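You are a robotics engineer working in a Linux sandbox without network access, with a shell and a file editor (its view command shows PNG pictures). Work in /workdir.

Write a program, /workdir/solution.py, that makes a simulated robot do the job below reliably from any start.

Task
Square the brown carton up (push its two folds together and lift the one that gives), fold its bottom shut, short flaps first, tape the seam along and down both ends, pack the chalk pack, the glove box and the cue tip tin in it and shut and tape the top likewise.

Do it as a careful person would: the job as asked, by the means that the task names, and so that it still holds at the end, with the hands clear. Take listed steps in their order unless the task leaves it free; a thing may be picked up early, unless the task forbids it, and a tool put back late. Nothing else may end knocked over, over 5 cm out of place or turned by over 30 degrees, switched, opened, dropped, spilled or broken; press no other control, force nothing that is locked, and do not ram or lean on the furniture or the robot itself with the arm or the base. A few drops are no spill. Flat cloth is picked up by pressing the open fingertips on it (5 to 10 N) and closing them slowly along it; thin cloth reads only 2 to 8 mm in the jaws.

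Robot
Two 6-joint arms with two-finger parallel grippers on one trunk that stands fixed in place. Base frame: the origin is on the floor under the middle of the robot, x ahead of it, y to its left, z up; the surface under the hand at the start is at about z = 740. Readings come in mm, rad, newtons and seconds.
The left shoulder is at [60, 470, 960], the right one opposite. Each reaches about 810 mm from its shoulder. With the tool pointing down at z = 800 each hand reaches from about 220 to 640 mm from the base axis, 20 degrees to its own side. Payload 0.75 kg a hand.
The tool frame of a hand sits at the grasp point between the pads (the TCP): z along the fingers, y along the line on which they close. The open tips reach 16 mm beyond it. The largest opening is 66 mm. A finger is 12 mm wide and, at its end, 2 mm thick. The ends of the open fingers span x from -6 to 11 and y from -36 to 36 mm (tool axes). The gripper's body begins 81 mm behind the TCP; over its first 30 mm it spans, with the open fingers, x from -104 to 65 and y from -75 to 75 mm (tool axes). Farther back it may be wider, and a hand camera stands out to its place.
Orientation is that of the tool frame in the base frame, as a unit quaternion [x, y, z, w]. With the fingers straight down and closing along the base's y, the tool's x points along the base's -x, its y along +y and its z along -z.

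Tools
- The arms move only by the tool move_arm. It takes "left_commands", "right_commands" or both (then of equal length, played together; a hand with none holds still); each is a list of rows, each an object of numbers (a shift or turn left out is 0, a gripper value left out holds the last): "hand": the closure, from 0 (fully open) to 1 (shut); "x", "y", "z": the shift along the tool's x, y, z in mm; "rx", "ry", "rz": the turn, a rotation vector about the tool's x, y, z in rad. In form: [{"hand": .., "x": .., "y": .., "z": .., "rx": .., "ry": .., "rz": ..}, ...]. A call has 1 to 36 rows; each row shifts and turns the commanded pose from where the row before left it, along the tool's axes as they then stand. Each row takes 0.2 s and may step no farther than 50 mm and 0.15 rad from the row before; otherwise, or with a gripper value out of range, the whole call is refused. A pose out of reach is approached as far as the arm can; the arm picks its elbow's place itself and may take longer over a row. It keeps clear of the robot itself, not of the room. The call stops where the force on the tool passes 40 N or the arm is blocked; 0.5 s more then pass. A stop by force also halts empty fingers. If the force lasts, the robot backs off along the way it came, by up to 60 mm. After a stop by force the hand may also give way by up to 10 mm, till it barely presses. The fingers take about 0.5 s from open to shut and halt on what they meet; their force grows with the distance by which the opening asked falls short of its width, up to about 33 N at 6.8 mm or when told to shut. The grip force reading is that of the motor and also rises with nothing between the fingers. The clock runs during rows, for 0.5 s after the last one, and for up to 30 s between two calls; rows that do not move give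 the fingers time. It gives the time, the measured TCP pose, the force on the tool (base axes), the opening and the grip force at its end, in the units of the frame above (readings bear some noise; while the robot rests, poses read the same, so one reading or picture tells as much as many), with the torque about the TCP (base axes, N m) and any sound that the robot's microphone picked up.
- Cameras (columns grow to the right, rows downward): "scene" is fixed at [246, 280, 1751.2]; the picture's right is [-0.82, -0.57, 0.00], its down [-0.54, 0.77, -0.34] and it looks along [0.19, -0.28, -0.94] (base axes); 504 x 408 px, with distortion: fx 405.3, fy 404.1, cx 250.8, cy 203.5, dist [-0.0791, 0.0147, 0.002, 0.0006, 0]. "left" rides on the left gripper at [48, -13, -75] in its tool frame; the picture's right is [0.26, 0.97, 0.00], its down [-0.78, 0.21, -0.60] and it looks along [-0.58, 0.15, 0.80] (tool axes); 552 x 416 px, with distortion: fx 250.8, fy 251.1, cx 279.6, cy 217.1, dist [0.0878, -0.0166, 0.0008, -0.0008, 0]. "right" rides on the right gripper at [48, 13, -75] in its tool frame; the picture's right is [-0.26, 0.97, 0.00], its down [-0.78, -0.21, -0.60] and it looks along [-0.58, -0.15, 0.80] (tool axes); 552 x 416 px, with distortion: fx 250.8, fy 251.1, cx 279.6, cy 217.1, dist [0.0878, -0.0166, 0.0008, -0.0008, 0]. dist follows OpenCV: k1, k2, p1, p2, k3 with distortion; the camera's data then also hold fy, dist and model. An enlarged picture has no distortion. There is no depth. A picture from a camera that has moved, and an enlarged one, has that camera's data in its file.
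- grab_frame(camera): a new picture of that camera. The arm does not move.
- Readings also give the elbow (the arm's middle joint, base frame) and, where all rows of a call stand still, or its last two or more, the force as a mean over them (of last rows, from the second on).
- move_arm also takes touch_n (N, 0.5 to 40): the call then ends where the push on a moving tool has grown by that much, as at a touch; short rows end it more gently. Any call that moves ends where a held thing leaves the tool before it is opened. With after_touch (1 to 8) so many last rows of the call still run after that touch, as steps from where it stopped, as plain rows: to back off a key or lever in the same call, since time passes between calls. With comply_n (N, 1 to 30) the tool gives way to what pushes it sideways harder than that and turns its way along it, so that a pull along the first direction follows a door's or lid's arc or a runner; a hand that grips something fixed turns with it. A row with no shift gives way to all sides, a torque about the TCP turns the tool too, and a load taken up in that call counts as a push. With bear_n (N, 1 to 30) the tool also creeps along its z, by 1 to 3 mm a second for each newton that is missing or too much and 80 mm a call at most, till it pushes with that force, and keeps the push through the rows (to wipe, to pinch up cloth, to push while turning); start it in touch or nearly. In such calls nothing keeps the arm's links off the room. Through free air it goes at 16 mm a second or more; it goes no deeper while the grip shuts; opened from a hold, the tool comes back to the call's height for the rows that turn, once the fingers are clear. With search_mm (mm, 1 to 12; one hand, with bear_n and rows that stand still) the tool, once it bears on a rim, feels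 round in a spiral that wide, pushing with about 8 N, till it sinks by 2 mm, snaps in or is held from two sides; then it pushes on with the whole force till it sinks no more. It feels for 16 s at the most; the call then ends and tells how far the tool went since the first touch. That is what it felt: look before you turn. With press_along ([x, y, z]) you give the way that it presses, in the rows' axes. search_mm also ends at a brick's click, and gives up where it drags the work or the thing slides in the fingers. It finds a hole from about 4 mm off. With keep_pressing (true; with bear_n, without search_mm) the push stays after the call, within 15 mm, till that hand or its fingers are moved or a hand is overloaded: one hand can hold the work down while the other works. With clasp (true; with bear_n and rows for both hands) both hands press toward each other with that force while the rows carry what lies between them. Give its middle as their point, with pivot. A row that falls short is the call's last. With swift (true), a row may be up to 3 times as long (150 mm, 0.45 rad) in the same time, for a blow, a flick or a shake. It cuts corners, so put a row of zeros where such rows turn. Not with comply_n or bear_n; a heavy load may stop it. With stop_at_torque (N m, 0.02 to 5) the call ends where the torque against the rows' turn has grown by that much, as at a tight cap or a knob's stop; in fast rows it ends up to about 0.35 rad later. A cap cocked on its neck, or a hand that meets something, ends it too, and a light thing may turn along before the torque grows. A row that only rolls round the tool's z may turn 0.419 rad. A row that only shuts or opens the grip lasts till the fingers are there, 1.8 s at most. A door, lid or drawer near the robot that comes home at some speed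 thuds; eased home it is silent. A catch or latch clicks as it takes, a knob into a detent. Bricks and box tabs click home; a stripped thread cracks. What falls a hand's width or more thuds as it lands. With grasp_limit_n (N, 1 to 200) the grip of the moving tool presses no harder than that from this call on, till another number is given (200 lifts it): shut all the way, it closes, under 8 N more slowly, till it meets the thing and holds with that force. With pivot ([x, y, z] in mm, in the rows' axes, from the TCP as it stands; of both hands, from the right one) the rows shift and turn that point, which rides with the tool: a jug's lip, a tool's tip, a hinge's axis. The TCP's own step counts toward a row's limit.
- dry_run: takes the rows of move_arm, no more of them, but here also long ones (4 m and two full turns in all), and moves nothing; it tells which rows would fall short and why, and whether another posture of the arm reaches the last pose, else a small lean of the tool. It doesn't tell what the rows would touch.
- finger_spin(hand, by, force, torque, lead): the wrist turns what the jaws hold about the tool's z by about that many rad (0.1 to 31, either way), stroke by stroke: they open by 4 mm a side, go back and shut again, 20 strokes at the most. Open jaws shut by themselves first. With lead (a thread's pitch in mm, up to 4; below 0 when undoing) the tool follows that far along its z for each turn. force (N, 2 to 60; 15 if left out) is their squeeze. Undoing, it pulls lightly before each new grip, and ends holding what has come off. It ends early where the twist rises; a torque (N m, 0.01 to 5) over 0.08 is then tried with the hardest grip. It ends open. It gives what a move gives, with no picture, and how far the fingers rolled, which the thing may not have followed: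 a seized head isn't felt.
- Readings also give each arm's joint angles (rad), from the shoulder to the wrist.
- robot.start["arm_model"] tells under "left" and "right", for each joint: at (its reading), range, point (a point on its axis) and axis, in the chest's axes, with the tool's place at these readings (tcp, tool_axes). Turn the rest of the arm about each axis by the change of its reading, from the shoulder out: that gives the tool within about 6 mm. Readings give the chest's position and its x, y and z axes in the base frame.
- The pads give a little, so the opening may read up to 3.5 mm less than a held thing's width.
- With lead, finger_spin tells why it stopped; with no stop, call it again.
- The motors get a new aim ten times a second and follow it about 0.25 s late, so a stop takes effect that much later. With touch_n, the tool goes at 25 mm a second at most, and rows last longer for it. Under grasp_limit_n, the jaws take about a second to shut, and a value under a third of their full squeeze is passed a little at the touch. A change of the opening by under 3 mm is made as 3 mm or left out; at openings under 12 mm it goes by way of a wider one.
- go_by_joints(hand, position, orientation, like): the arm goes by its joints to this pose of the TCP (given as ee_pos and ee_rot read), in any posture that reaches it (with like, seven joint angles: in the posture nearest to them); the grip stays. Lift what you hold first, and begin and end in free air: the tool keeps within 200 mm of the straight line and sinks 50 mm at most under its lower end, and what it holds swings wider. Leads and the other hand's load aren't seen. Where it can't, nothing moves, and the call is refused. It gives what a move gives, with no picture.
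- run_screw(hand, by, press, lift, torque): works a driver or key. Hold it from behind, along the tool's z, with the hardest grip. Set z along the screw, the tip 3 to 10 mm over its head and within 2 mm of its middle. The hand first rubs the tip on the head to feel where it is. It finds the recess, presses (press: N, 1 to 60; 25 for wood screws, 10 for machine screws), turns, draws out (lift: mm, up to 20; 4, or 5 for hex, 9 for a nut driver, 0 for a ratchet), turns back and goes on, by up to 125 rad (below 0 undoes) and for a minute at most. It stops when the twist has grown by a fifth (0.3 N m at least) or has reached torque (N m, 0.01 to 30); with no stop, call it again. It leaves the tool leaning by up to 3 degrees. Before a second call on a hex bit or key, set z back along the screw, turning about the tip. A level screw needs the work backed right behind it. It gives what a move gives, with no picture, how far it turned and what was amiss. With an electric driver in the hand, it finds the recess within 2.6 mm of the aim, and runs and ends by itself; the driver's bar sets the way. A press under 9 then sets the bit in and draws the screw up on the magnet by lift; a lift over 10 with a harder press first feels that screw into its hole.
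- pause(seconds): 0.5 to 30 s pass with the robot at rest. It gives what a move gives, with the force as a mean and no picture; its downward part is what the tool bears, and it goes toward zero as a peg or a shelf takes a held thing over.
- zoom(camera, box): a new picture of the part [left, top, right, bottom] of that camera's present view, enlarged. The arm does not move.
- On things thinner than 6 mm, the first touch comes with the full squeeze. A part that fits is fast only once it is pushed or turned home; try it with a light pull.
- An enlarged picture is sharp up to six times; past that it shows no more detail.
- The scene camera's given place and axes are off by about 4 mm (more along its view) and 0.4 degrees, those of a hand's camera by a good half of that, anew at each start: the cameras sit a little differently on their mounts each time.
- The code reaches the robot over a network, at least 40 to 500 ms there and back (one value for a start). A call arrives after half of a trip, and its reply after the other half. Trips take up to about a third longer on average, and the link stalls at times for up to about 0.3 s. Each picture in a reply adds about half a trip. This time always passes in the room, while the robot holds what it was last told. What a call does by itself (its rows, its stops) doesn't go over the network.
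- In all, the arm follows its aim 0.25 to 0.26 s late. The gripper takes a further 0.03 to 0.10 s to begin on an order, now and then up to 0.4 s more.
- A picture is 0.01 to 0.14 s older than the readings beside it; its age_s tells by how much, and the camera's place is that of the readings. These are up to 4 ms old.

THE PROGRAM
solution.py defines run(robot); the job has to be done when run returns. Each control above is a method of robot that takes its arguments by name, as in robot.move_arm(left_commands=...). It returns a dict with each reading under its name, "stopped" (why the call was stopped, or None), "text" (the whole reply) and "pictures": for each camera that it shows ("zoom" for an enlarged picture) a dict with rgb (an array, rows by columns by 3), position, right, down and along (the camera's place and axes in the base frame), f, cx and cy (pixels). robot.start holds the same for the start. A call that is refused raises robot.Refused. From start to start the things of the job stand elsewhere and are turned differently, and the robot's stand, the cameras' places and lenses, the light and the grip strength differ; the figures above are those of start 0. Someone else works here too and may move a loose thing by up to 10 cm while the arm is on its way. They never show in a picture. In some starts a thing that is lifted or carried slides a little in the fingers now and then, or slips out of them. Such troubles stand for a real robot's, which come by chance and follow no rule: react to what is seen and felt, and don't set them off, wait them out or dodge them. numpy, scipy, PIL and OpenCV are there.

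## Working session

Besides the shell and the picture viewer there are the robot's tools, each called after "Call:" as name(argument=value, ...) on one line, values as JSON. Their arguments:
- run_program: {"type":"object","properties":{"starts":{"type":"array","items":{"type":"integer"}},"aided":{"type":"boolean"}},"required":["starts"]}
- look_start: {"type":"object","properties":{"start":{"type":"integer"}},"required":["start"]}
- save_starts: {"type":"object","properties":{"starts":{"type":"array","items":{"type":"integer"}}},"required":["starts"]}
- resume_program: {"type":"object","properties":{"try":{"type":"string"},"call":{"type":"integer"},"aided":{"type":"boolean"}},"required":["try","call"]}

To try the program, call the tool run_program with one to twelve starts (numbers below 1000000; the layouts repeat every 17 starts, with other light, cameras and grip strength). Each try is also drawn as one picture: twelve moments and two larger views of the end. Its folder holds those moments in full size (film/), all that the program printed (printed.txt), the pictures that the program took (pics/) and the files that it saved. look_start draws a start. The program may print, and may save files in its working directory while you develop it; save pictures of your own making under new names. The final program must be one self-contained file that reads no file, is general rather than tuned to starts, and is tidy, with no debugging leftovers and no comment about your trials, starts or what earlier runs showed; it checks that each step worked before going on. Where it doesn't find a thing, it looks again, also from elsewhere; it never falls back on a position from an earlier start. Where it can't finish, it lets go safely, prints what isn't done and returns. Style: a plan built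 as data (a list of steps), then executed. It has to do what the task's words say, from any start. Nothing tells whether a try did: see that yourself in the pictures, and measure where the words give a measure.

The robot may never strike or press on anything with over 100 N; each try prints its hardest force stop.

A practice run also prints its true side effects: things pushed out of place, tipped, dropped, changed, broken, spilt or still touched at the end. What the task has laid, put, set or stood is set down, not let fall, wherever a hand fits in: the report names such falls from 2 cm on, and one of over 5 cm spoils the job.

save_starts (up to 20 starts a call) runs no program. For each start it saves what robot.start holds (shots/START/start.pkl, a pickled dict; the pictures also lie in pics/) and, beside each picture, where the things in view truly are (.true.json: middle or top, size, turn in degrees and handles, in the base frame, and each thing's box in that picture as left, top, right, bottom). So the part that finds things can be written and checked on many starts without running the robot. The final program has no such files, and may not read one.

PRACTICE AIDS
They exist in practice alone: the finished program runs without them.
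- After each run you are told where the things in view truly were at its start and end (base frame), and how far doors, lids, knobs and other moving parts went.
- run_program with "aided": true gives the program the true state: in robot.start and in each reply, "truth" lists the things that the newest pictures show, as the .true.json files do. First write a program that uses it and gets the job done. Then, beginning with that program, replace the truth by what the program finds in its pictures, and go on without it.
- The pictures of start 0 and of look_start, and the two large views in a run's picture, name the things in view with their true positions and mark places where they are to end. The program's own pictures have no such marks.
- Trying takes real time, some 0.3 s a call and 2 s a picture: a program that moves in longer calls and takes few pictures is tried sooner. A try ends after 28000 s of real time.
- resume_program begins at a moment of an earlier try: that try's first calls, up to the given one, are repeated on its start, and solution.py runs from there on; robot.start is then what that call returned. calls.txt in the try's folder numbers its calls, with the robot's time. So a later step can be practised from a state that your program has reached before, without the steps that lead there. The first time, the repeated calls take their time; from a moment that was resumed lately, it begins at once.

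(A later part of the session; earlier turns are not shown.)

View /tmp/m1.png

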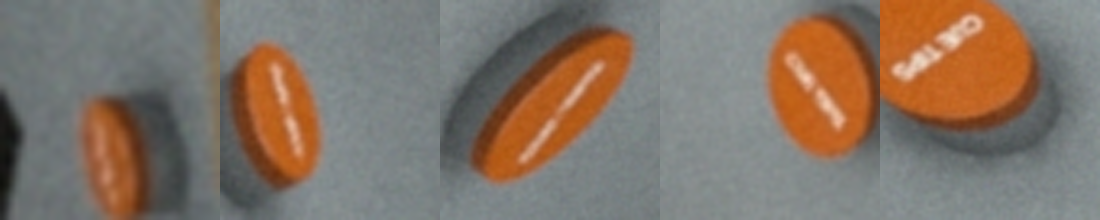

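```bash
cd /workdir; ls; ls dev tools; cat dev/lib1.py
```

```text
dev
pics
runs
shots
solution.py
start0
tools
dev:
cal1.py
cal2.py
cal3.py
e1.py
e10.py
e11.py
e12.py
e13.py
e14.py
e15.py
e16.py
e17.py
e18.py
e19.py
e2.py
e20.py
e3.py
e4.py
e5.py
e6.py
e7.py
e8.py
e9.py
gun1.py
ident.py
ident2.py
kin.py
lib0.py
lib1.py
resume.py
see1.py
steps1.py
vis.py

tools:
lg.sh
mk.sh
mos.py
res.py
zz.sh
import numpy as np, cv2, time, json, re, pickle, base64
from scipy.spatial.transform import Rotation as Rot
np.set_printoptions(precision=1, suppress=True, linewidth=200)
_dat=open('data.jsonl','a'); _log=open('log.txt','a')
def print(*a):
    _log.write(' '.join(str(x) for x in a)+'\n'); _log.flush()
X,Y,Z=np.eye(3); SIDE={'left':1,'right':-1}; TABLE=740.
def unit(v):
    v=np.array(v,float); return v/np.linalg.norm(v)
def frame(z,y):
    z=unit(z); y=np.array(y,float); y=unit(y-z*(y@z)); return np.column_stack([np.cross(y,z),y,z])
DOWN=frame(-Z,Y)
def framex(z,x): return frame(z,np.cross(z,x))
def rot(ax,deg): return Rot.from_rotvec(unit(ax)*np.radians(deg)).as_matrix()
def cos(d): return np.cos(np.radians(d))
def sin(d): return np.sin(np.radians(d))
def Ry(t): c,s=np.cos(t),np.sin(t); return np.array([[c,0,s],[0,1,0],[-s,0,c]])
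def Rz(t): c,s=np.cos(t),np.sin(t); return np.array([[c,-s,0],[s,c,0],[0,0,1]])
def fk(h,q):
    S=np.array([60,470*SIDE[h],960.]); A=Rz(q[0]); B=A@Ry(q[1]+q[2]); C=B@Rz(q[3]); R=C@Ry(q[4])@Rz(q[5])
    E=S+A@Ry(q[1])@[59.55,0,300]; W=E+300*B[:,2]; p=W+199.7*R[:,2]
    ax=np.array([Z,A[:,1],A[:,1],B[:,2],C[:,1],R[:,2]]); pt=np.array([S,S,E,W,W,W])
    return p,R,np.vstack([np.cross(ax,p-pt).T,ax.T])
QLO=np.radians([-175,-104,2,-175,-105,-175]); QHI=np.radians([175,70,178,175,126,175])
def iks(h,p,R):
    d=p-199.7*R[:,2]-[60,470*SIDE[h],960.]; q0=np.arctan2(d[1],d[0]); r=np.hypot(d[0],d[1]); D=np.linalg.norm(d)
    a,a0=np.hypot(59.55,300),np.arctan2(59.55,300)
    e=np.arccos(np.clip((D*D-a*a-300**2)/(600*a),-1,1)); q1=np.arctan2(r,d[2])-np.arctan2(300*np.sin(e),a+300*np.cos(e))-a0; q2=e+a0
    M=(Rz(q0)@Ry(q1+q2)).T@R
    return [np.array([q0,q1,q2,np.arctan2(s*M[1,2],s*M[0,2]),s*np.arccos(np.clip(M[2,2],-1,1)),np.arctan2(s*M[2,1],-s*M[2,0])]) for s in (1,-1)]
def ik(h,p,R,near): return min(iks(h,np.array(p,float),R),key=lambda q:np.abs(q-near).sum())
def margin(q): return np.degrees(min((q-QLO).min(),(QHI-q).min(),q[2]-0.42))
KP=np.array([80,450,350,60,90,15.]); DB=np.array([.004,.0095,.009,.004,.004,.007]); BIAS=np.array([0,-.002,-.002,0,0,0])
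class W:
    def __init__(s,p,R,F=(0,0,0),g=None,at=(0,0,0)):
        s.R=R; s.at=np.array(at,float); s.p=np.array(p,float); s.F=np.array(F,float); s.g=g
    @property
    def tcp(s): return s.p-s.R@s.at
    def but(s,d=(0,0,0),**k): return W(**{**dict(p=s.p+d,R=s.R,F=s.F,g=s.g,at=s.at),**k})
def blend(a,b,t):
    pa=a.tcp+a.R@b.at
    return W(pa+(b.p-pa)*t,a.R@Rot.from_rotvec(Rot.from_matrix(a.R.T@b.R).as_rotvec()*t).as_matrix(),a.F+(b.F-a.F)*t,b.g,b.at)
class Bot:
    def __init__(s,robot):
        s.r=robot; s.truth={}; s.last=robot.start if 'left_ee_pos' in robot.start else robot.pause(seconds=0.5)
        s.take(robot.start); s.cmd={h:s.pose(h) for h in SIDE}; s.aim={h:W(*s.pose(h)) for h in SIDE}
        s.q={h:ik(h,*s.pose(h),s.joints(h)) for h in SIDE}; s.lag={h:np.zeros(6) for h in SIDE}; s.mem={}; s.load={h:(0,np.zeros(3)) for h in SIDE}
        if s.last['clock']>0 and 'RESUME' in globals():
            s.cmd,aim,s.q,s.lag,s.mem,s.load=pickle.loads(base64.b64decode(RESUME)); s.aim={h:W(**v) for h,v in aim.items()}
    def take(s,r):
        if 'left_ee_pos' in r: s.last=r
        for k in r:
            if 'sound' in k or 'heard' in k: print('SOUND',r['clock'],r[k])
        for t in r.get('truth') or []: s.truth[t['name']]=t
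        return r
    def pose(s,h): return np.array(s.last[h+'_ee_pos'],float),Rot.from_quat(s.last[h+'_ee_rot']).as_matrix()
    def point(s,h,at=None):
        p,R=s.pose(h); return p+R@(s.aim[h].at if at is None else at)
    def joints(s,h): return np.array(s.last[h+'_joint angles'])[[0,1,3,4,5,6]]*([-1,1,1,-1,1,-1] if h=='left' else 1)
    def show(s,tag,hs=SIDE):
        for h in hs:
            a=s.aim[h]; print(f"{tag} t={s.last['clock']:.1f} {h[0]} p{s.point(h)} err{s.point(h)-a.p} re{np.degrees(Rot.from_matrix(s.pose(h)[1]@a.R.T).magnitude()):.1f} F{np.array(s.last[h+'_ft_force'])} op{s.last[h+'_opening']}")
    def row(s,h,w):
        q=ik(h,w.tcp,w.R,s.q[h])
        if margin(q)<0 or np.abs(q-s.q[h]).max()>0.7: raise RuntimeError(f'{h} cannot reach {w.tcp} q={np.degrees(q)} from {np.degrees(s.q[h])}')
        s.lag[h]=np.clip(s.lag[h]+(q-s.q[h])/0.003,-1,1); s.q[h]=q; s.aim[h]=w
        J=fk(h,q)[2]; m,c=s.load[h]
        tq=J.T@np.r_[w.F+Z*m,np.cross(w.R@w.at,w.F)+np.cross(w.R@c,Z*m)]/1000
        p,R,_=fk(h,q+BIAS+DB*s.lag[h]+tq/KP); p0,R0=s.cmd[h]
        d=R0.T@(p-p0); rv=Rot.from_matrix(R0.T@R).as_rotvec()
        d*=min(1,49.5/max(1e-9,np.linalg.norm(d))); rv*=min(1,0.149/max(1e-9,np.linalg.norm(rv)))
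        s.cmd[h]=(p0+R0@d,R0@Rot.from_rotvec(rv).as_matrix())
        row=dict(zip(('x','y','z','rx','ry','rz'),map(float,[*d,*rv])))
        if w.g is not None: row['hand']=float(w.g)
        return row
    def play(s,paths,**kw):
        n=max(len(v) for v in paths.values())
        for i0 in range(0,n,36):
            r=s.take(s.r.move_arm(**{h+'_commands':[s.row(h,p[min(i,len(p)-1)]) for i in range(i0,min(n,i0+36))] for h,p in paths.items()},**kw))
            if r['stopped']:
                print('STOP',r['stopped'][:300])
                for h in paths: s.cmd[h]=s.pose(h); s.aim[h]=W(*s.pose(h)); s.q[h]=ik(h,*s.pose(h),s.joints(h))
            s.save()
            if r['stopped']: break
        return r
    def save(s):
        r=s.last; st=base64.b64encode(pickle.dumps((s.cmd,{h:vars(w) for h,w in s.aim.items()},s.q,s.lag,s.mem,s.load))).decode()
        _dat.write(json.dumps({'t':r['clock'],'state':st,**{h:{k:r[h+'_'+k] for k in ('ee_pos','ee_rot','ft_force','ft_torque','joint angles','opening')} for h in SIDE}})+'\n'); _dat.flush()
    def go(s,step=35,hold=0,**kw):
        t={h:kw.pop(h) for h in SIDE if h in kw}; t={h:v if isinstance(v,list) else [v] for h,v in t.items()}
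        paths={h:[] for h in t}; cur={h:s.aim[h] for h in t}
        for i in range(max(len(v) for v in t.values())):
            nx={h:v[min(i,len(v)-1)] for h,v in t.items()}; st=step[min(i,len(step)-1)] if isinstance(step,(list,tuple)) else step
            n=int(np.ceil(max(max(np.linalg.norm(nx[h].tcp-cur[h].tcp)/st,Rot.from_matrix(cur[h].R.T@nx[h].R).magnitude()/0.125,np.linalg.norm(nx[h].F-cur[h].F)/3,1) for h in t)-1e-6))
            for h in t: paths[h]+=[blend(cur[h],nx[h],k/n) for k in range(1,n+1)]
            cur=nx
        for h in t: paths[h]+=[paths[h][-1]]*hold
        return s.play(paths,**kw)
    def goq(s,**t):
        t={h:(w if isinstance(w,tuple) else (w,s.q[h])) for h,w in t.items()}
        q1={h:ik(h,w.tcp,w.R,near) for h,(w,near) in t.items()}
        for n in range(1,200):
            paths={h:[W(*fk(h,s.q[h]+(q1[h]-s.q[h])*k/n)[:2],g=t[h][0].g) for k in range(n+1)] for h in t}
            if all(np.linalg.norm(a.p-c.p)<38 and Rot.from_matrix(a.R.T@c.R).magnitude()<0.125 for p in paths.values() for a,c in zip(p,p[1:])) and max(np.abs(q1[h]-s.q[h]).max() for h in t)/n<0.2: break
        return s.play({h:p[1:-1]+[t[h][0]] for h,p in paths.items()})
    def grip(s,h,g,n=3,**kw): return s.play({h:[s.aim[h].but(g=g)]*n},**kw)
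    def pic(s,c):
        p=s.take(s.r.grab_frame(camera=c))['pictures'][c]
        if c=='scene': s.sc=p
        return p
    def zoom(s,c,box): return s.take(s.r.zoom(camera=c,box=[int(v) for v in box]))['pictures']['zoom']
    def zoom_at(s,P,half):
        p=s.sc if hasattr(s,'sc') else s.pic('scene')
        u,v=proj(p,P); w=half*p['f']/((np.array(P)-p['position'])@p['along'])
        return s.zoom('scene',[max(0,u-w),max(0,v-w*.81),min(504,u+w),min(408,v+w*.81)])
def proj(p,P):
    d=np.array(P,float)-p['position']
    return p['cx']+p['f']*(d@p['right'])/(d@p['along']), p['cy']+p['f']*(d@p['down'])/(d@p['along'])
def carton(b,tag='',pic=True):
    b.truth={k:v for k,v in b.truth.items() if 'now' not in v}
    if pic: b.pic('scene')
    T=b.truth; s=tag; c=T.get('brown carton')
    if c: s+=f" C{c['centre']} yaw{c['yaw']} tilt{c['tilt']}"
    for n,t in sorted(T.items(),key=lambda v:v[0].split()[::-1]):
        if 'now' in t:
            w=n.split()[2:]; s+=f" {''.join(x[0] if x!='bottom' else 'B' for x in w[:-1])}{'W' if w[-1]=='wall' else ''}={t['now']:.1f}"
    print(s)
def cframe(b):
    t=b.truth['brown carton inside']; a=t['yaw']+90
    ex=np.array([cos(a),sin(a),0]); o=np.array(t['top'])+44.5*ex; o[2]=740
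    return o,ex,np.cross(Z,ex)
def gun(b,tag=''):
    b.pic('scene'); g=b.truth['red tape gun']; p,R=b.pose('right')
    print(tag,'gun',g['centre'],g['yaw'],g['tilt'],'in tool: c',R.T@(np.array(g['centre'])-p),'h',R.T@(np.array(g['handles'][0])-p),'F',b.last['right_ft_force'],'op',b.last['right_opening'])
```

```bash
cd /workdir; cat dev/steps1.py; cat dev/gun1.py
```

```text
def square(b,wait=10):
    b.pic('scene'); o,ex,ey=cframe(b)
    P=lambda y,z,x=0:o+ex*x+ey*y+Z*z
    L=lambda y,z,lean,F=(0,0,0):W(P(y,z),rot(ex,-lean)@framex(-Z,-ex),F,1,(0,-2,16))
    Rr=lambda y,z,F=(0,0,0):W(P(y,z),rot(ex,30)@framex(-Z,-ey),F,0.5,(-5,0,15))
    fold=lambda a:np.array([-110-150*cos(a),3.5+150*sin(a)])
    b.go(left=[L(120,60,24),L(120,0,24),L(110,1,24,-ey*2)],right=[Rr(-275,60),Rr(-275,8.7),Rr(*fold(2),ey*2)],step=[35,12,6])
    l=[];r=[]
    for a in (2,6,10,15,20,30,45,60,70,80):
        d=unit(P(110,3.5)-P(*fold(a))); F=np.interp(a,[10,20,45,70],[15,12,6,4])
        l.append(L(110,1,24+a/8,-ey*F*d[1])); r.append(Rr(*fold(a),d*F))
    b.go(left=l,right=r,step=9); carton(b,'80')
    N=lambda a:rot(ex,max(0,25-(a-80)/1.5))@(-Z*np.interp(a,[90,135],[9,5]))
    b.go(right=Rr(*fold(85),N(85)),step=6); b.go(left=[L(120,40,30),L(160,150,30),L(330,200,0)])
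    b.go(right=[Rr(*fold(a),N(a)) for a in np.linspace(85,135,6)[1:]],step=10); carton(b,'top')
    b.take(b.r.pause(seconds=wait))
    b.go(right=[Rr(*fold(a),-Z*f) for a,f in ((120,3),(105,2),(92,0))]+[Rr(-135,185),Rr(-220,230)],step=[15,15,10,15,35]); carton(b,'FREE')
def tilt_pose(h,n,pair,tau):
    return rot(pair,tau)@frame(n,pair)
def clasp_turn(b,c0,yaw0,half,up,roll0,tau,turn,c1,yaw1,lift,F=5):
    def hands(c,yaw,t,gap,f):
        Rc=rot(Z,yaw)@rot(Y,turn*t); out={}
        for h,s in SIDE.items():
            R=rot(Y,roll0+turn*t)@framex(-s*Y,-Z); R=rot(Z,yaw)@rot(X,s*np.interp(t,[0,.5,1],tau))@R
            out[h]=W(c+Rc@[0,s*(half+gap),up],R,Rc@Y*-s*f,0.25,(0,0,16))
        return out
    pre=hands(c0+Z*70,yaw0,0,45,0)
    b.goq(**{h:(pre[h],np.radians([-20*s,44,110,-100*s,80,100*s if roll0<90 else -20*s])) for h,s in SIDE.items()})
    seq=[hands(c0,yaw0,0,25,0),hands(c0,yaw0,0,0,0),hands(c0,yaw0,0,0,F)]
    b.go(**{h:[v[h] for v in seq] for h in SIDE},step=[25,8,8]); b.show('clasp'); carton(b,'clasp'); b.zoom_at(c0,280)
    seq=[]
    for t in np.linspace(0,1,int(abs(turn)/7)+1):
        c=c0+(c1-c0)*t; c[2]=lift(t)+12
        seq.append(hands(c,yaw0+(yaw1-yaw0)*t,t,0,F))
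    b.go(**{h:[v[h] for v in seq] for h in SIDE},step=20); b.show('turned'); carton(b,'turned'); b.zoom_at(c1,280)
    seq=[hands(c1-Z*2,yaw1,1,0,F),hands(c1-Z*2,yaw1,1,0,0),hands(c1,yaw1,1,25,0),hands(c1+Z*60,yaw1,1,70,0)]
    b.go(**{h:[v[h] for v in seq] for h in SIDE},step=[5,8,10,35]); carton(b,'down'); b.zoom_at(c1,280)
def flip1(b):
    b.pic('scene'); o,ex,ey=cframe(b); yaw=np.degrees(np.arctan2(ex[1],ex[0]))
    clasp_turn(b,o+Z*78.5,yaw,113.5,15,10,(12,6,0),90,np.array([410,-30,867.]),0,lambda t:740+127*sin(90*t)+78.5*cos(90*t))
def stand(b):
    b.pic('scene'); T=b.truth; c=T['brown carton']; a=c['yaw']
    l=np.array([-cos(a),-sin(a),0]); w=np.cross(l,Z)
    f=np.array(c['centre'],float)
    others=[np.array(T[k]['centre'],float) for k in ('brown carton left wall','brown carton right wall') if k in T]
    o=np.mean(others,0) if len(others)==2 else f+w*76.75*np.sign((others[0]-f)@w)
    if l[1]+l[0]<0: l=-l
    return o,l
def yaw(b,c1):
    o,l=stand(b); w=np.cross(l,Z); a0=np.degrees(np.arctan2(l[1],l[0]))
    def at(t,z,g=None,out=0):
        Rc=rot(Z,a0+(180-a0)*t); c=o+(c1-o)*t; p=c+Rc@Y*(76.75+out); p[2]=z
        return W(p,Rc@framex(-Z,X),g=g)
    b.go(left=W([380,250,1020],b.aim['left'].R)); b.goq(right=at(0,1025,0.3)); b.go(right=at(0,975),step=15)
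    b.grip('right',1,3); carton(b,'pinched'); b.show('p',['right'])
    b.go(right=[at(t,977) for t in np.linspace(0,1,16)[1:]],step=15); carton(b,'yawed'); b.show('p',['right'])
    b.go(right=[at(1,977,0.3),at(1,977,0.3),at(1,1030)],step=20); carton(b,'free')
def short_flaps(b,o,l,zc):
    o=o.copy(); o[2]=zc; w=np.cross(l,Z)
    def tip(h,phi,r=45,off=0,f=1):
        s=SIDE[h]; n=l*s; tl=np.interp(phi,[0,90,140],[50,25,1]); nrm=n*cos(phi)+Z*sin(phi)
        p=o+n*(110-r*sin(phi))+Z*r*cos(phi)+nrm*(3.5+off)-w*3
        return W(p,framex(-n*sin(tl)-Z*cos(tl),-n)@rot(Z,55*s),-nrm*f*np.interp(phi,[0,50,130,155],[0,3,4.5,7]),1,(np.interp(phi,[0,60],[5,-5]),0,16))
    b.go(**{h:b.aim[h].but(Z*60) for h in SIDE}); b.goq(**{h:tip(h,0,55,40) for h in SIDE})
    b.go(**{h:[tip(h,a) for a in np.linspace(0,155,14)] for h in SIDE},step=12); carton(b,'over'); b.show('')
    b.take(b.r.pause(seconds=5))
    b.go(**{h:[tip(h,a,f=(a-80)/100) for a in np.linspace(145,80,5)]+[tip(h,45,110,60,0)] for h in SIDE},step=[15]*5+[30]); carton(b,'free')
def long_flaps(b,o,l,zc):
    o=o.copy(); o[2]=zc; w=np.cross(Z,l)
    def tip(h,phi,r=55,off=0,f=1):
        s=SIDE[h]; n=w*s; tl=np.interp(phi,[0,90],[65,50]); nrm=n*cos(phi)+Z*sin(phi)
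        p=o+n*(75-r*sin(phi))+Z*r*cos(phi)+nrm*(3.5+off)
        return W(p,framex(-n*sin(tl)-Z*cos(tl),-n),-nrm*f*np.interp(phi,[0,50,80,90],[0,4,4,6]),0.5,(np.interp(phi,[0,40],[5,-5]),0,16))
    b.goq(**{h:tip(h,0,60,50) for h in SIDE})
    for a0,a1 in ((0,15),(15,45),(45,90)):
        b.go(**{h:[tip(h,a) for a in np.linspace(a0,a1,5)] for h in SIDE},step=10); carton(b,f'long{a1}'); b.show('')
    b.take(b.r.pause(seconds=5)); b.zoom_at(o,200)
    b.go(**{h:[tip(h,a,f=(a-50)/50) for a in (80,65,50)]+[tip(h,50,70,60,0)] for h in SIDE},step=[15]*3+[30]); carton(b,'free')
ROLLER=np.array([-182,-32.5,33.5]); GUN=np.array([[-cos(12),0,sin(12)],[0,1,0],[-sin(12),0,-cos(12)]]).T
def gun_pose(p,l,lean,F=(0,0,0)):
    u=-Z*cos(lean)+l*sin(lean); w=np.cross(l,Z); Rg=np.column_stack([u,np.cross(w,u),w])
    return W(p,Rg@GUN.T,F,1,ROLLER)
def pick_gun(b):
    b.pic('scene'); g=b.truth['red tape gun']; a=g['yaw']; u=np.array([cos(a),sin(a),0]); v=np.cross(Z,u)
    b.mem['gun']=G=np.array(g['centre'],float)-42*u-17*v; R=frame(-Z,v); b.mem['gunR']=R
    b.goq(right=W(G+Z*170,R,g=0.2)); b.go(right=[W(G+Z*30,R),W(G-Z*3,R)],step=[35,10]); b.grip('right',1,5)
    b.load['right']=(4.0,np.array([-50,15,5.]))
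    b.go(right=[W(G+Z*60,R),W(G+Z*260,R)],step=[10,25]); gun(b,'lift')
def gun_tool(b):
    b.pic('scene'); g=b.truth['red tape gun']; p,R=b.pose('right')
    c=R.T@(np.array(g['centre'])-p); h=R.T@(np.array(g['handles'][0])-p); d=c-h
    dl=np.degrees(np.arctan2(d[2],-d[0]))+1.4; sw=np.degrees(np.arcsin(d[1]/np.linalg.norm(d)))-10.5
    G=np.array([[-cos(dl),0,sin(dl)],[0,1,0],[-sin(dl),0,-cos(dl)]]).T
    G=G@rot(Z,sw); b.mem['G']=G; b.mem['roller']=c+G@[142,-51,0]
    print(f'gun droop {dl:.1f} swing {sw:.1f} roller',b.mem['roller'],'op',b.last['right_opening'])
def gp(b,p,l,lean,F=(0,0,0)):
    u=-Z*cos(lean)+l*sin(lean); w=np.cross(l,Z); Rg=np.column_stack([u,np.cross(w,u),w])
    return W(p,Rg@b.mem['G'].T,F,1,b.mem['roller'])
def names(b): print([k for k in b.truth if 'carton' not in k or 'tape' in k])
```

```bash
cd /workdir; cat dev/see1.py; cat dev/cal1.py; cat dev/cal3.py; cat dev/e20.py
```

```text
import numpy as np, cv2
from scipy.spatial.transform import Rotation as Rot
X,Y,Z=np.eye(3)
def rv(v): return Rot.from_rotvec(v).as_matrix()
def panels(skew,flaps,LF=108.,SF=72.,FL=75.5):
    c,s=np.cos(np.radians(skew)),np.sin(np.radians(skew))
    K=np.array([[-110,0,0],[110,0,0],[110-150*c,150*s,0],[-110-150*c,150*s,0]]); out=[]
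    for i in range(4):
        d=K[(i+1)%4]-K[i]; L=np.linalg.norm(d); d/=L; n=np.cross(d,Z); m=K[i]+d*L/2+n*1.75; H=46.5 if i%2 else 50.75
        out.append((m,np.array([d,n,Z]),[L/2,1.75,H]))
        for e,sg in enumerate((-1,1)):
            a=np.radians(flaps[e][i]); u=sg*Z*np.cos(a)-n*np.sin(a)
            out.append((m+sg*H*Z+u*FL/2,np.array([d,np.cross(u,d),u]),[SF if i%2 else LF,1.75,FL/2]))
    return [np.array(v) for v in zip(*out)]
def place(B,R,o): return B[0]@R.T+o,B[1]@R.T,B[2]
def hits(B,C,D):
    o=np.einsum('bij,bj->bi',B[1],C-B[0]); d=np.einsum('bij,nj->nbi',B[1],D); d=np.where(np.abs(d)<1e-9,1e-9,d)
    t0=(-B[2]-o)/d; t1=(B[2]-o)/d
    lo=np.minimum(t0,t1).max(2); hi=np.maximum(t0,t1).min(2)
    return (hi>np.maximum(lo,0)).any(1)
def edge_samples(B,step=9.):
    idx=[];loc=[];ax=[]
    for b,h in enumerate(B[2]):
        for k in range(3):
            if h[k]<5: continue
            n=max(2,int(2*h[k]/step)); t=((np.arange(n)+.5)/n*2-1)*(h[k]-3)
            for s1 in (-1,1):
                for s2 in (-1,1):
                    p=np.zeros((n,3)); p[:,k]=t; p[:,(k+1)%3]=s1*h[(k+1)%3]; p[:,(k+2)%3]=s2*h[(k+2)%3]
                    idx+=[b]*n; ax+=[k]*n; loc.append(p)
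    return np.array(idx),np.vstack(loc),np.array(ax)
def points(B,idx,loc): return B[0][idx]+np.einsum('ni,nij->nj',loc,B[1][idx])
def pixels(p,D):
    x,y=D[...,0]/D[...,2],D[...,1]/D[...,2]
    if p.get('dist') is not None:
        k1,k2,p1,p2,k3=p['dist']; r2=np.minimum(x*x+y*y,3); g=1+k1*r2+k2*r2*r2+k3*r2**3
        x,y=x*g+2*p1*x*y+p2*(r2+2*x*x),y*g+p1*(r2+2*y*y)+2*p2*x*y
    return p['cx']+p['f']*x,p['cy']+p.get('fy',p['f'])*y
def axes(p):
    u,_,v=np.linalg.svd(np.column_stack([p['right'],p['down'],p['along']])); return u@v
def prep(p):
    im=cv2.GaussianBlur(p['rgb'].astype(np.float32),(0,0),0.6)+2
    v=im.mean(2); lr=np.log(im[...,0]/im[...,2]); lg=np.log(im[...,1]/im[...,2])
    grey=(np.abs(lr)<0.22)&(np.abs(lg)<0.18)&(v>65)
    w=np.median(im[grey],0) if grey.sum()>2000 else np.array([130.,130,130])
    p['im']=im/w; return p
def brown(c):
    r=np.log(c[...,0]/c[...,2]); g=np.log(c[...,1]/c[...,2])
    return np.clip((r-0.25)/0.25,0,1)*np.clip((c[...,0]-0.3)/0.15,0,1)*np.clip((0.85*r-g)/0.06,0,1)*np.clip((g-0.3*r)/0.06,0,1)
def find_edges(p,C,Rc,B,S,reach):
    idx,loc,ax=S; P=points(B,idx,loc); D=P-C; D/=np.linalg.norm(D,axis=1)[:,None]
    H,Wd=p['im'].shape[:2]; Dc=D@Rc; ok=Dc[:,2]>0.5; u,v=pixels(p,np.where(ok[:,None],Dc,Z)); ok&=(u>4)&(u<Wd-5)&(v>4)&(v<H-5)
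    N=np.cross(D,B[1][idx,ax]); nn=np.linalg.norm(N,axis=1); ok&=nn>0.3; k=np.nonzero(ok)[0]; D=D[k]; N=N[k]/nn[k,None]
    e=0.15/p['f']; a=hits(B,C,D+e*N); b=hits(B,C,D-e*N); N[a]*=-1; m=a!=b; k,D,N=k[m],D[m],N[m]
    m=~hits(B,C,D+5/p['f']*N)&hits(B,C,D-4/p['f']*N); k,D,N=k[m],D[m]@Rc,N[m]@Rc
    if not len(k): return k,D,N,np.zeros(0),0
    t=np.arange(-reach-4,reach+4.1,0.5); px=D[:,2]**1.5/p['f']
    u,v=pixels(p,D[:,None]+N[:,None]*(t[None]*px[:,None])[...,None])
    c=cv2.remap(p['im'],u.astype(np.float32),v.astype(np.float32),cv2.INTER_LINEAR,borderValue=(.01,.01,.01))
    f=brown(c); g=(1-f)*np.clip((c.mean(2)-0.36)/0.12,0,1)
    cf,cg=(np.cumsum(np.pad(x,((0,0),(1,0))),1) for x in (f,g)); j=np.arange(8,len(t)-8)
    sc=(cf[:,j-1]-cf[:,j-8])*(cg[:,j+9]-cg[:,j+2])/49
    best=(sc*(1-0.25*(t[j]/reach)**2)).argmax(1); q=sc[np.arange(len(k)),best]; j0=j[best]
    ch=c[...,0]-c[...,2]; w=np.take_along_axis(ch,j0[:,None]+np.arange(-7,8),1); dw=np.maximum(w[:,:-1]-w[:,1:],0)**2+1e-9
    off=t[j0]+(dw*(np.arange(-6.5,7)*.5)).sum(1)/dw.sum(1); m=q>0.55
    return k[m],(D+N*(off*px)[:,None])[m],N[m],px[m],len(k)
def residual(C,Rc,P,M,N,px):
    D=(P-C)@Rc; D/=np.linalg.norm(D,axis=1)[:,None]
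    return ((D-M)*N).sum(1)/px
def solve(f,x,scale,nprior=0,iters=3):
    for _ in range(iters):
        r=f(x); J=np.column_stack([(f(x+1e-3*e)-r)/1e-3 for e in np.eye(len(x))])
        w=1/(1+(r/scale)**2); w[len(r)-nprior:]=1
        H=J.T@(J*w[:,None]); x=x-np.linalg.solve(H+1e-9*np.eye(len(x)),J.T@(w*r))
    return x,H
import sys,pickle; sys.path.insert(0,'/workdir/dev')
from see1 import *
np.set_printoptions(precision=2,suppress=True,linewidth=200)
def flat_pose(T):
    a=np.radians(T['brown carton inside']['yaw']+90); ex=np.array([np.cos(a),np.sin(a),0]); ey=np.cross(Z,ex)
    o=np.array(T['brown carton']['centre'],float); o[2]=743.5
    return np.column_stack([ey,Z,ex]),o
def fit_cam(p,B,S):
    C0=np.array(p['position']); R0=axes(p); x=np.zeros(6)
    cam=lambda x:(C0+x[:3],rv(np.radians(x[3:]))@R0)
    for reach,sc in ((30,6),(16,3),(8,1.5),(4,.6),(3,.5)):
        k,M,N,px,n=find_edges(p,*cam(x),B,S,reach); P=points(B,S[0][k],S[1][k])
        if len(k)<20: return None
        f=lambda x:np.r_[residual(*cam(x),P,M,N,px),x/[10,10,10,3,3,3]*sc]
        x,H=solve(f,x,sc,6)
    r=f(x)[:-6]
    return x,H,r,k,M,N,px,n
if __name__=='__main__':
    out,T=pickle.load(open(sys.argv[1]+'/cal.pkl','rb')); B=place(panels(2,np.zeros((2,4))),*flat_pose(T)); S=edge_samples(B); ims=[]; res=[]
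    for i,e in enumerate(out):
        p=prep(e[1]); f=fit_cam(p,B,S)
        if f is None: print(i,e[0],'none'); continue
        x,H,r,k,M,N,px,n=f; res.append((e[0],{a:b for a,b in p.items() if a not in('rgb','im')},e[2:],x,H,r,k,M,N,px))
        if i%6==1 and len(sys.argv)>2:
            print(i,e[0],x,len(k),n,np.median(np.abs(r)).round(2),np.sqrt(np.diag(np.linalg.inv(H)))*.5)
            im=p['rgb'][...,::-1].copy(); u,v=pixels(p,M)
            for a,b,c in zip(u,v,r): cv2.circle(im,(int(round(a)),int(round(b))),2,(0,255,0) if abs(c)<.7 else (0,0,255) if c>0 else (255,0,0),-1)
            ims.append(im)
    pickle.dump((res,T),open(sys.argv[1]+'/fit.pkl','wb'))
    if ims: cv2.imwrite('/tmp/m1.png',np.vstack([np.hstack(ims[i:i+3]) for i in (0,3)]))
exec(open('/workdir/dev/cal2.py').read().split('TERMS=')[0])
from see1 import *
from cal1 import flat_pose
def loadall(d):
    res,T=pickle.load(open(f'/workdir/runs/{d}/fit.pkl','rb')); D=[]
    for n,p,e,x,H,r,k,M,N,px in res:
        if len(r)<55 or np.median(np.abs(r))>0.35: continue
        g=np.abs(r)<1.2; Rc=axes(p); d=dict(h=n,k=k[g],M=M[g],N=N[g],px=px[g],C0=p['position'],R0=Rc)
        if n!='scene':
            q,(pp,R),qc,lag=e; q=ik(n,pp,R,q); d.update(q=q,lag=lag,mp=R.T@(p['position']-pp),mR=R.T@Rc,tau=gravity(n,q))
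        D.append(d)
    return D,T
S=edge_samples(panels(2,np.zeros((2,4))))
ARM=dict(off=[3]*6,mount=[2,2,2,.25,.25,.25],base=[4,4,4,.4,.4,.4],flex=[1]*6,back=[1]*6,lag=[1]*6,sin=[1]*6,cos=[1]*6,link=[2]*4)
def fit(D,T,use,dims=False):
    pri={(h,k):np.array(ARM[k],float) for h in SIDE for k in use}; pri['scene']=np.array([4,4,6,.4,.4,.4]); pri['c']=np.array([50.,50,10])
    if dims: pri['d']=np.array([2.,2,2,2,2,2,2])
    sig=np.concatenate(list(pri.values())); R0,o0=flat_pose(T)
    def un(x):
        P={};i=0
        for k,v in pri.items(): P[k]=x[i:i+len(v)]; i+=len(v)
        return P
    def cam(d,P):
        h=d['h']
        if h=='scene': return d['C0']+P[h][:3],rv(np.radians(P[h][3:]))@d['R0']
        g=lambda k:P.get((h,k),np.zeros(len(ARM[k])))
        q=d['q']; q=q+np.radians(g('off')+g('flex')*d['tau']+g('back')*np.tanh(d['tau']/0.03)+g('lag')*d['lag']+g('sin')*np.sin(q)+g('cos')*np.cos(q))
        p,R,_=fk(h,q); Sh=np.array([60,470*SIDE[h],960.]); A=Rz(q[0]); L=g('link'); p=p+A@Ry(q[1])@[L[0],0,L[1]]+A@Ry(q[1]+q[2])@[L[2],0,L[3]]
        Rb=rv(np.radians(g('base')[3:])); return Sh+g('base')[:3]+Rb@(p+R@(d['mp']+g('mount')[:3])-Sh),Rb@R@rv(np.radians(g('mount')[3:]))@d['mR']
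    cache={}
    def f(x):
        P=un(x); B=panels(2,np.zeros((2,4))); loc=S[1]
        if dims:
            e=P['d']; hs=B[2].copy(); ce=B[0].copy()
            for i in range(12):
                short=(i//3)%2
                if i%3: hs[i,0]+=e[short]; hs[i,2]+=e[2+short]/2; ce[i]+=B[1][i,2]*e[2+short]/2
                else: hs[i,0]+=e[4]
            ce[:,1]+=e[5]; loc=loc*(hs/B[2])[S[0]]; B=[ce,B[1],hs]
        Pt=points(place(B,rot(Z,P['c'][2])@R0,o0+[*P['c'][:2],0]),S[0],loc); out=[]
        for j,d in enumerate(D):
            key=(j,)+tuple(np.concatenate([v for k,v in P.items() if k==d['h'] or k[0]==d['h']]))
            if key not in cache: cache[key]=cam(d,P)
            out.append(residual(*cache[key],Pt[d['k']],d['M'],d['N'],d['px'])+(P['d'][6] if dims else 0))
        return np.r_[np.concatenate(out),x/sig*3]
    x=np.zeros(len(sig))
    for sc,it in ((20,2),(2,1),(1,2)): x,H=solve(f,x,sc,len(sig),it)
    r=f(x)[:-len(sig)]; return un(x),np.median(np.abs(r)),np.sqrt(np.mean(np.minimum(r*r,9)))
if __name__=='__main__':
  for d in ('031_start0','031_start12','031_start5'):
    D,T=loadall(d)
    for use,dims in ((['off'],0),(['off','mount'],0),(['off','mount'],1),(['off','mount','flex'],1),(['off','mount','back'],1),(['off','mount','lag'],1),(['off','mount','base'],1),(['off','mount','link'],1),(['off','mount','sin','cos'],1)):
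        P,m,s=fit(D,T,use,dims); print(d[4:],use[-1],dims,f'{m:.2f} {s:.2f}','c',P['c'],*[P[h,use[-1]] for h in SIDE],*([P['d']] if dims and len(use)==2 else []))
CAM={h:(np.array([47.5,-12.7*s,-75]),np.array([[.256*s,.967,0],[-.776,.206*s,-.597],[-.577,.153*s,.802]]).T) for h,s in SIDE.items()}
def safe(h,q):
    p,R,_=fk(h,q)
    pts=p+np.array([[0,36,16],[0,-36,16],[-104,0,-85],[-104,0,-130],[65,0,-81],[0,75,-85],[0,-75,-85],[0,0,-200]])@R.T
    return margin(q)>6 and pts[:,2].min()>800 and (pts[:,0]-np.maximum(0,pts[:,2]-740)*0.25).max()<615 and ((pts[:,0]>220)|(pts[:,2]>890)).all() and (pts[:,1]*SIDE[h]).min()>-190
def views(h,o,n,q0,rng):
    Q=[]
    while len(Q)<n:
        el=rng.uniform(35,90); az=rng.uniform(0,360); d=np.array([cos(el)*cos(az),cos(el)*sin(az),sin(el)])
        C=o+d*rng.uniform(250,400); Rc=framex(-d,unit(rng.normal(size=3)))@rot(X,-rng.uniform(8,22))
        R=Rc@CAM[h][1].T; p=C-R@CAM[h][0]; q=iks(h,p,R)[0]
        if safe(h,q) and np.linalg.norm(fk(h,q)[0]-p)<1 and abs(q[3])<2.4 and q[4]>0.25: Q.append(q)
    out=[]; q=q0
    while Q:
        Q.sort(key=lambda v:np.abs((v-q)*[2,2,2,1,1,.6]).max()); v=Q.pop(0)
        if all(safe(h,q+(v-q)*t) for t in np.linspace(0.1,1,10)): out.append(v); q=v
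    return out
def run(robot):
    b=Bot(robot); b.pic('scene'); o,ex,ey=cframe(b); o=o-75*ey; rng=np.random.default_rng(int(o[0]*10)); out=[]
    park={h:W([300,480*s,1020],DOWN,g=0) for h,s in SIDE.items()}
    for h in SIDE:
        b.goq(**{k:(park[k],np.radians([0,0,90,0,90,0])) for k in SIDE}); out.append(('scene',b.pic('scene'),None,None))
        for q in views(h,o,36,b.q[h],rng):
            b.goq(**{h:(W(*fk(h,q)[:2]),q)}); p=b.pic(h); out.append((h,p,b.joints(h),b.pose(h),np.array(b.q[h]),np.array(b.lag[h])))
    pickle.dump((out,b.truth),open('cal.pkl','wb')); print(len(out))
```

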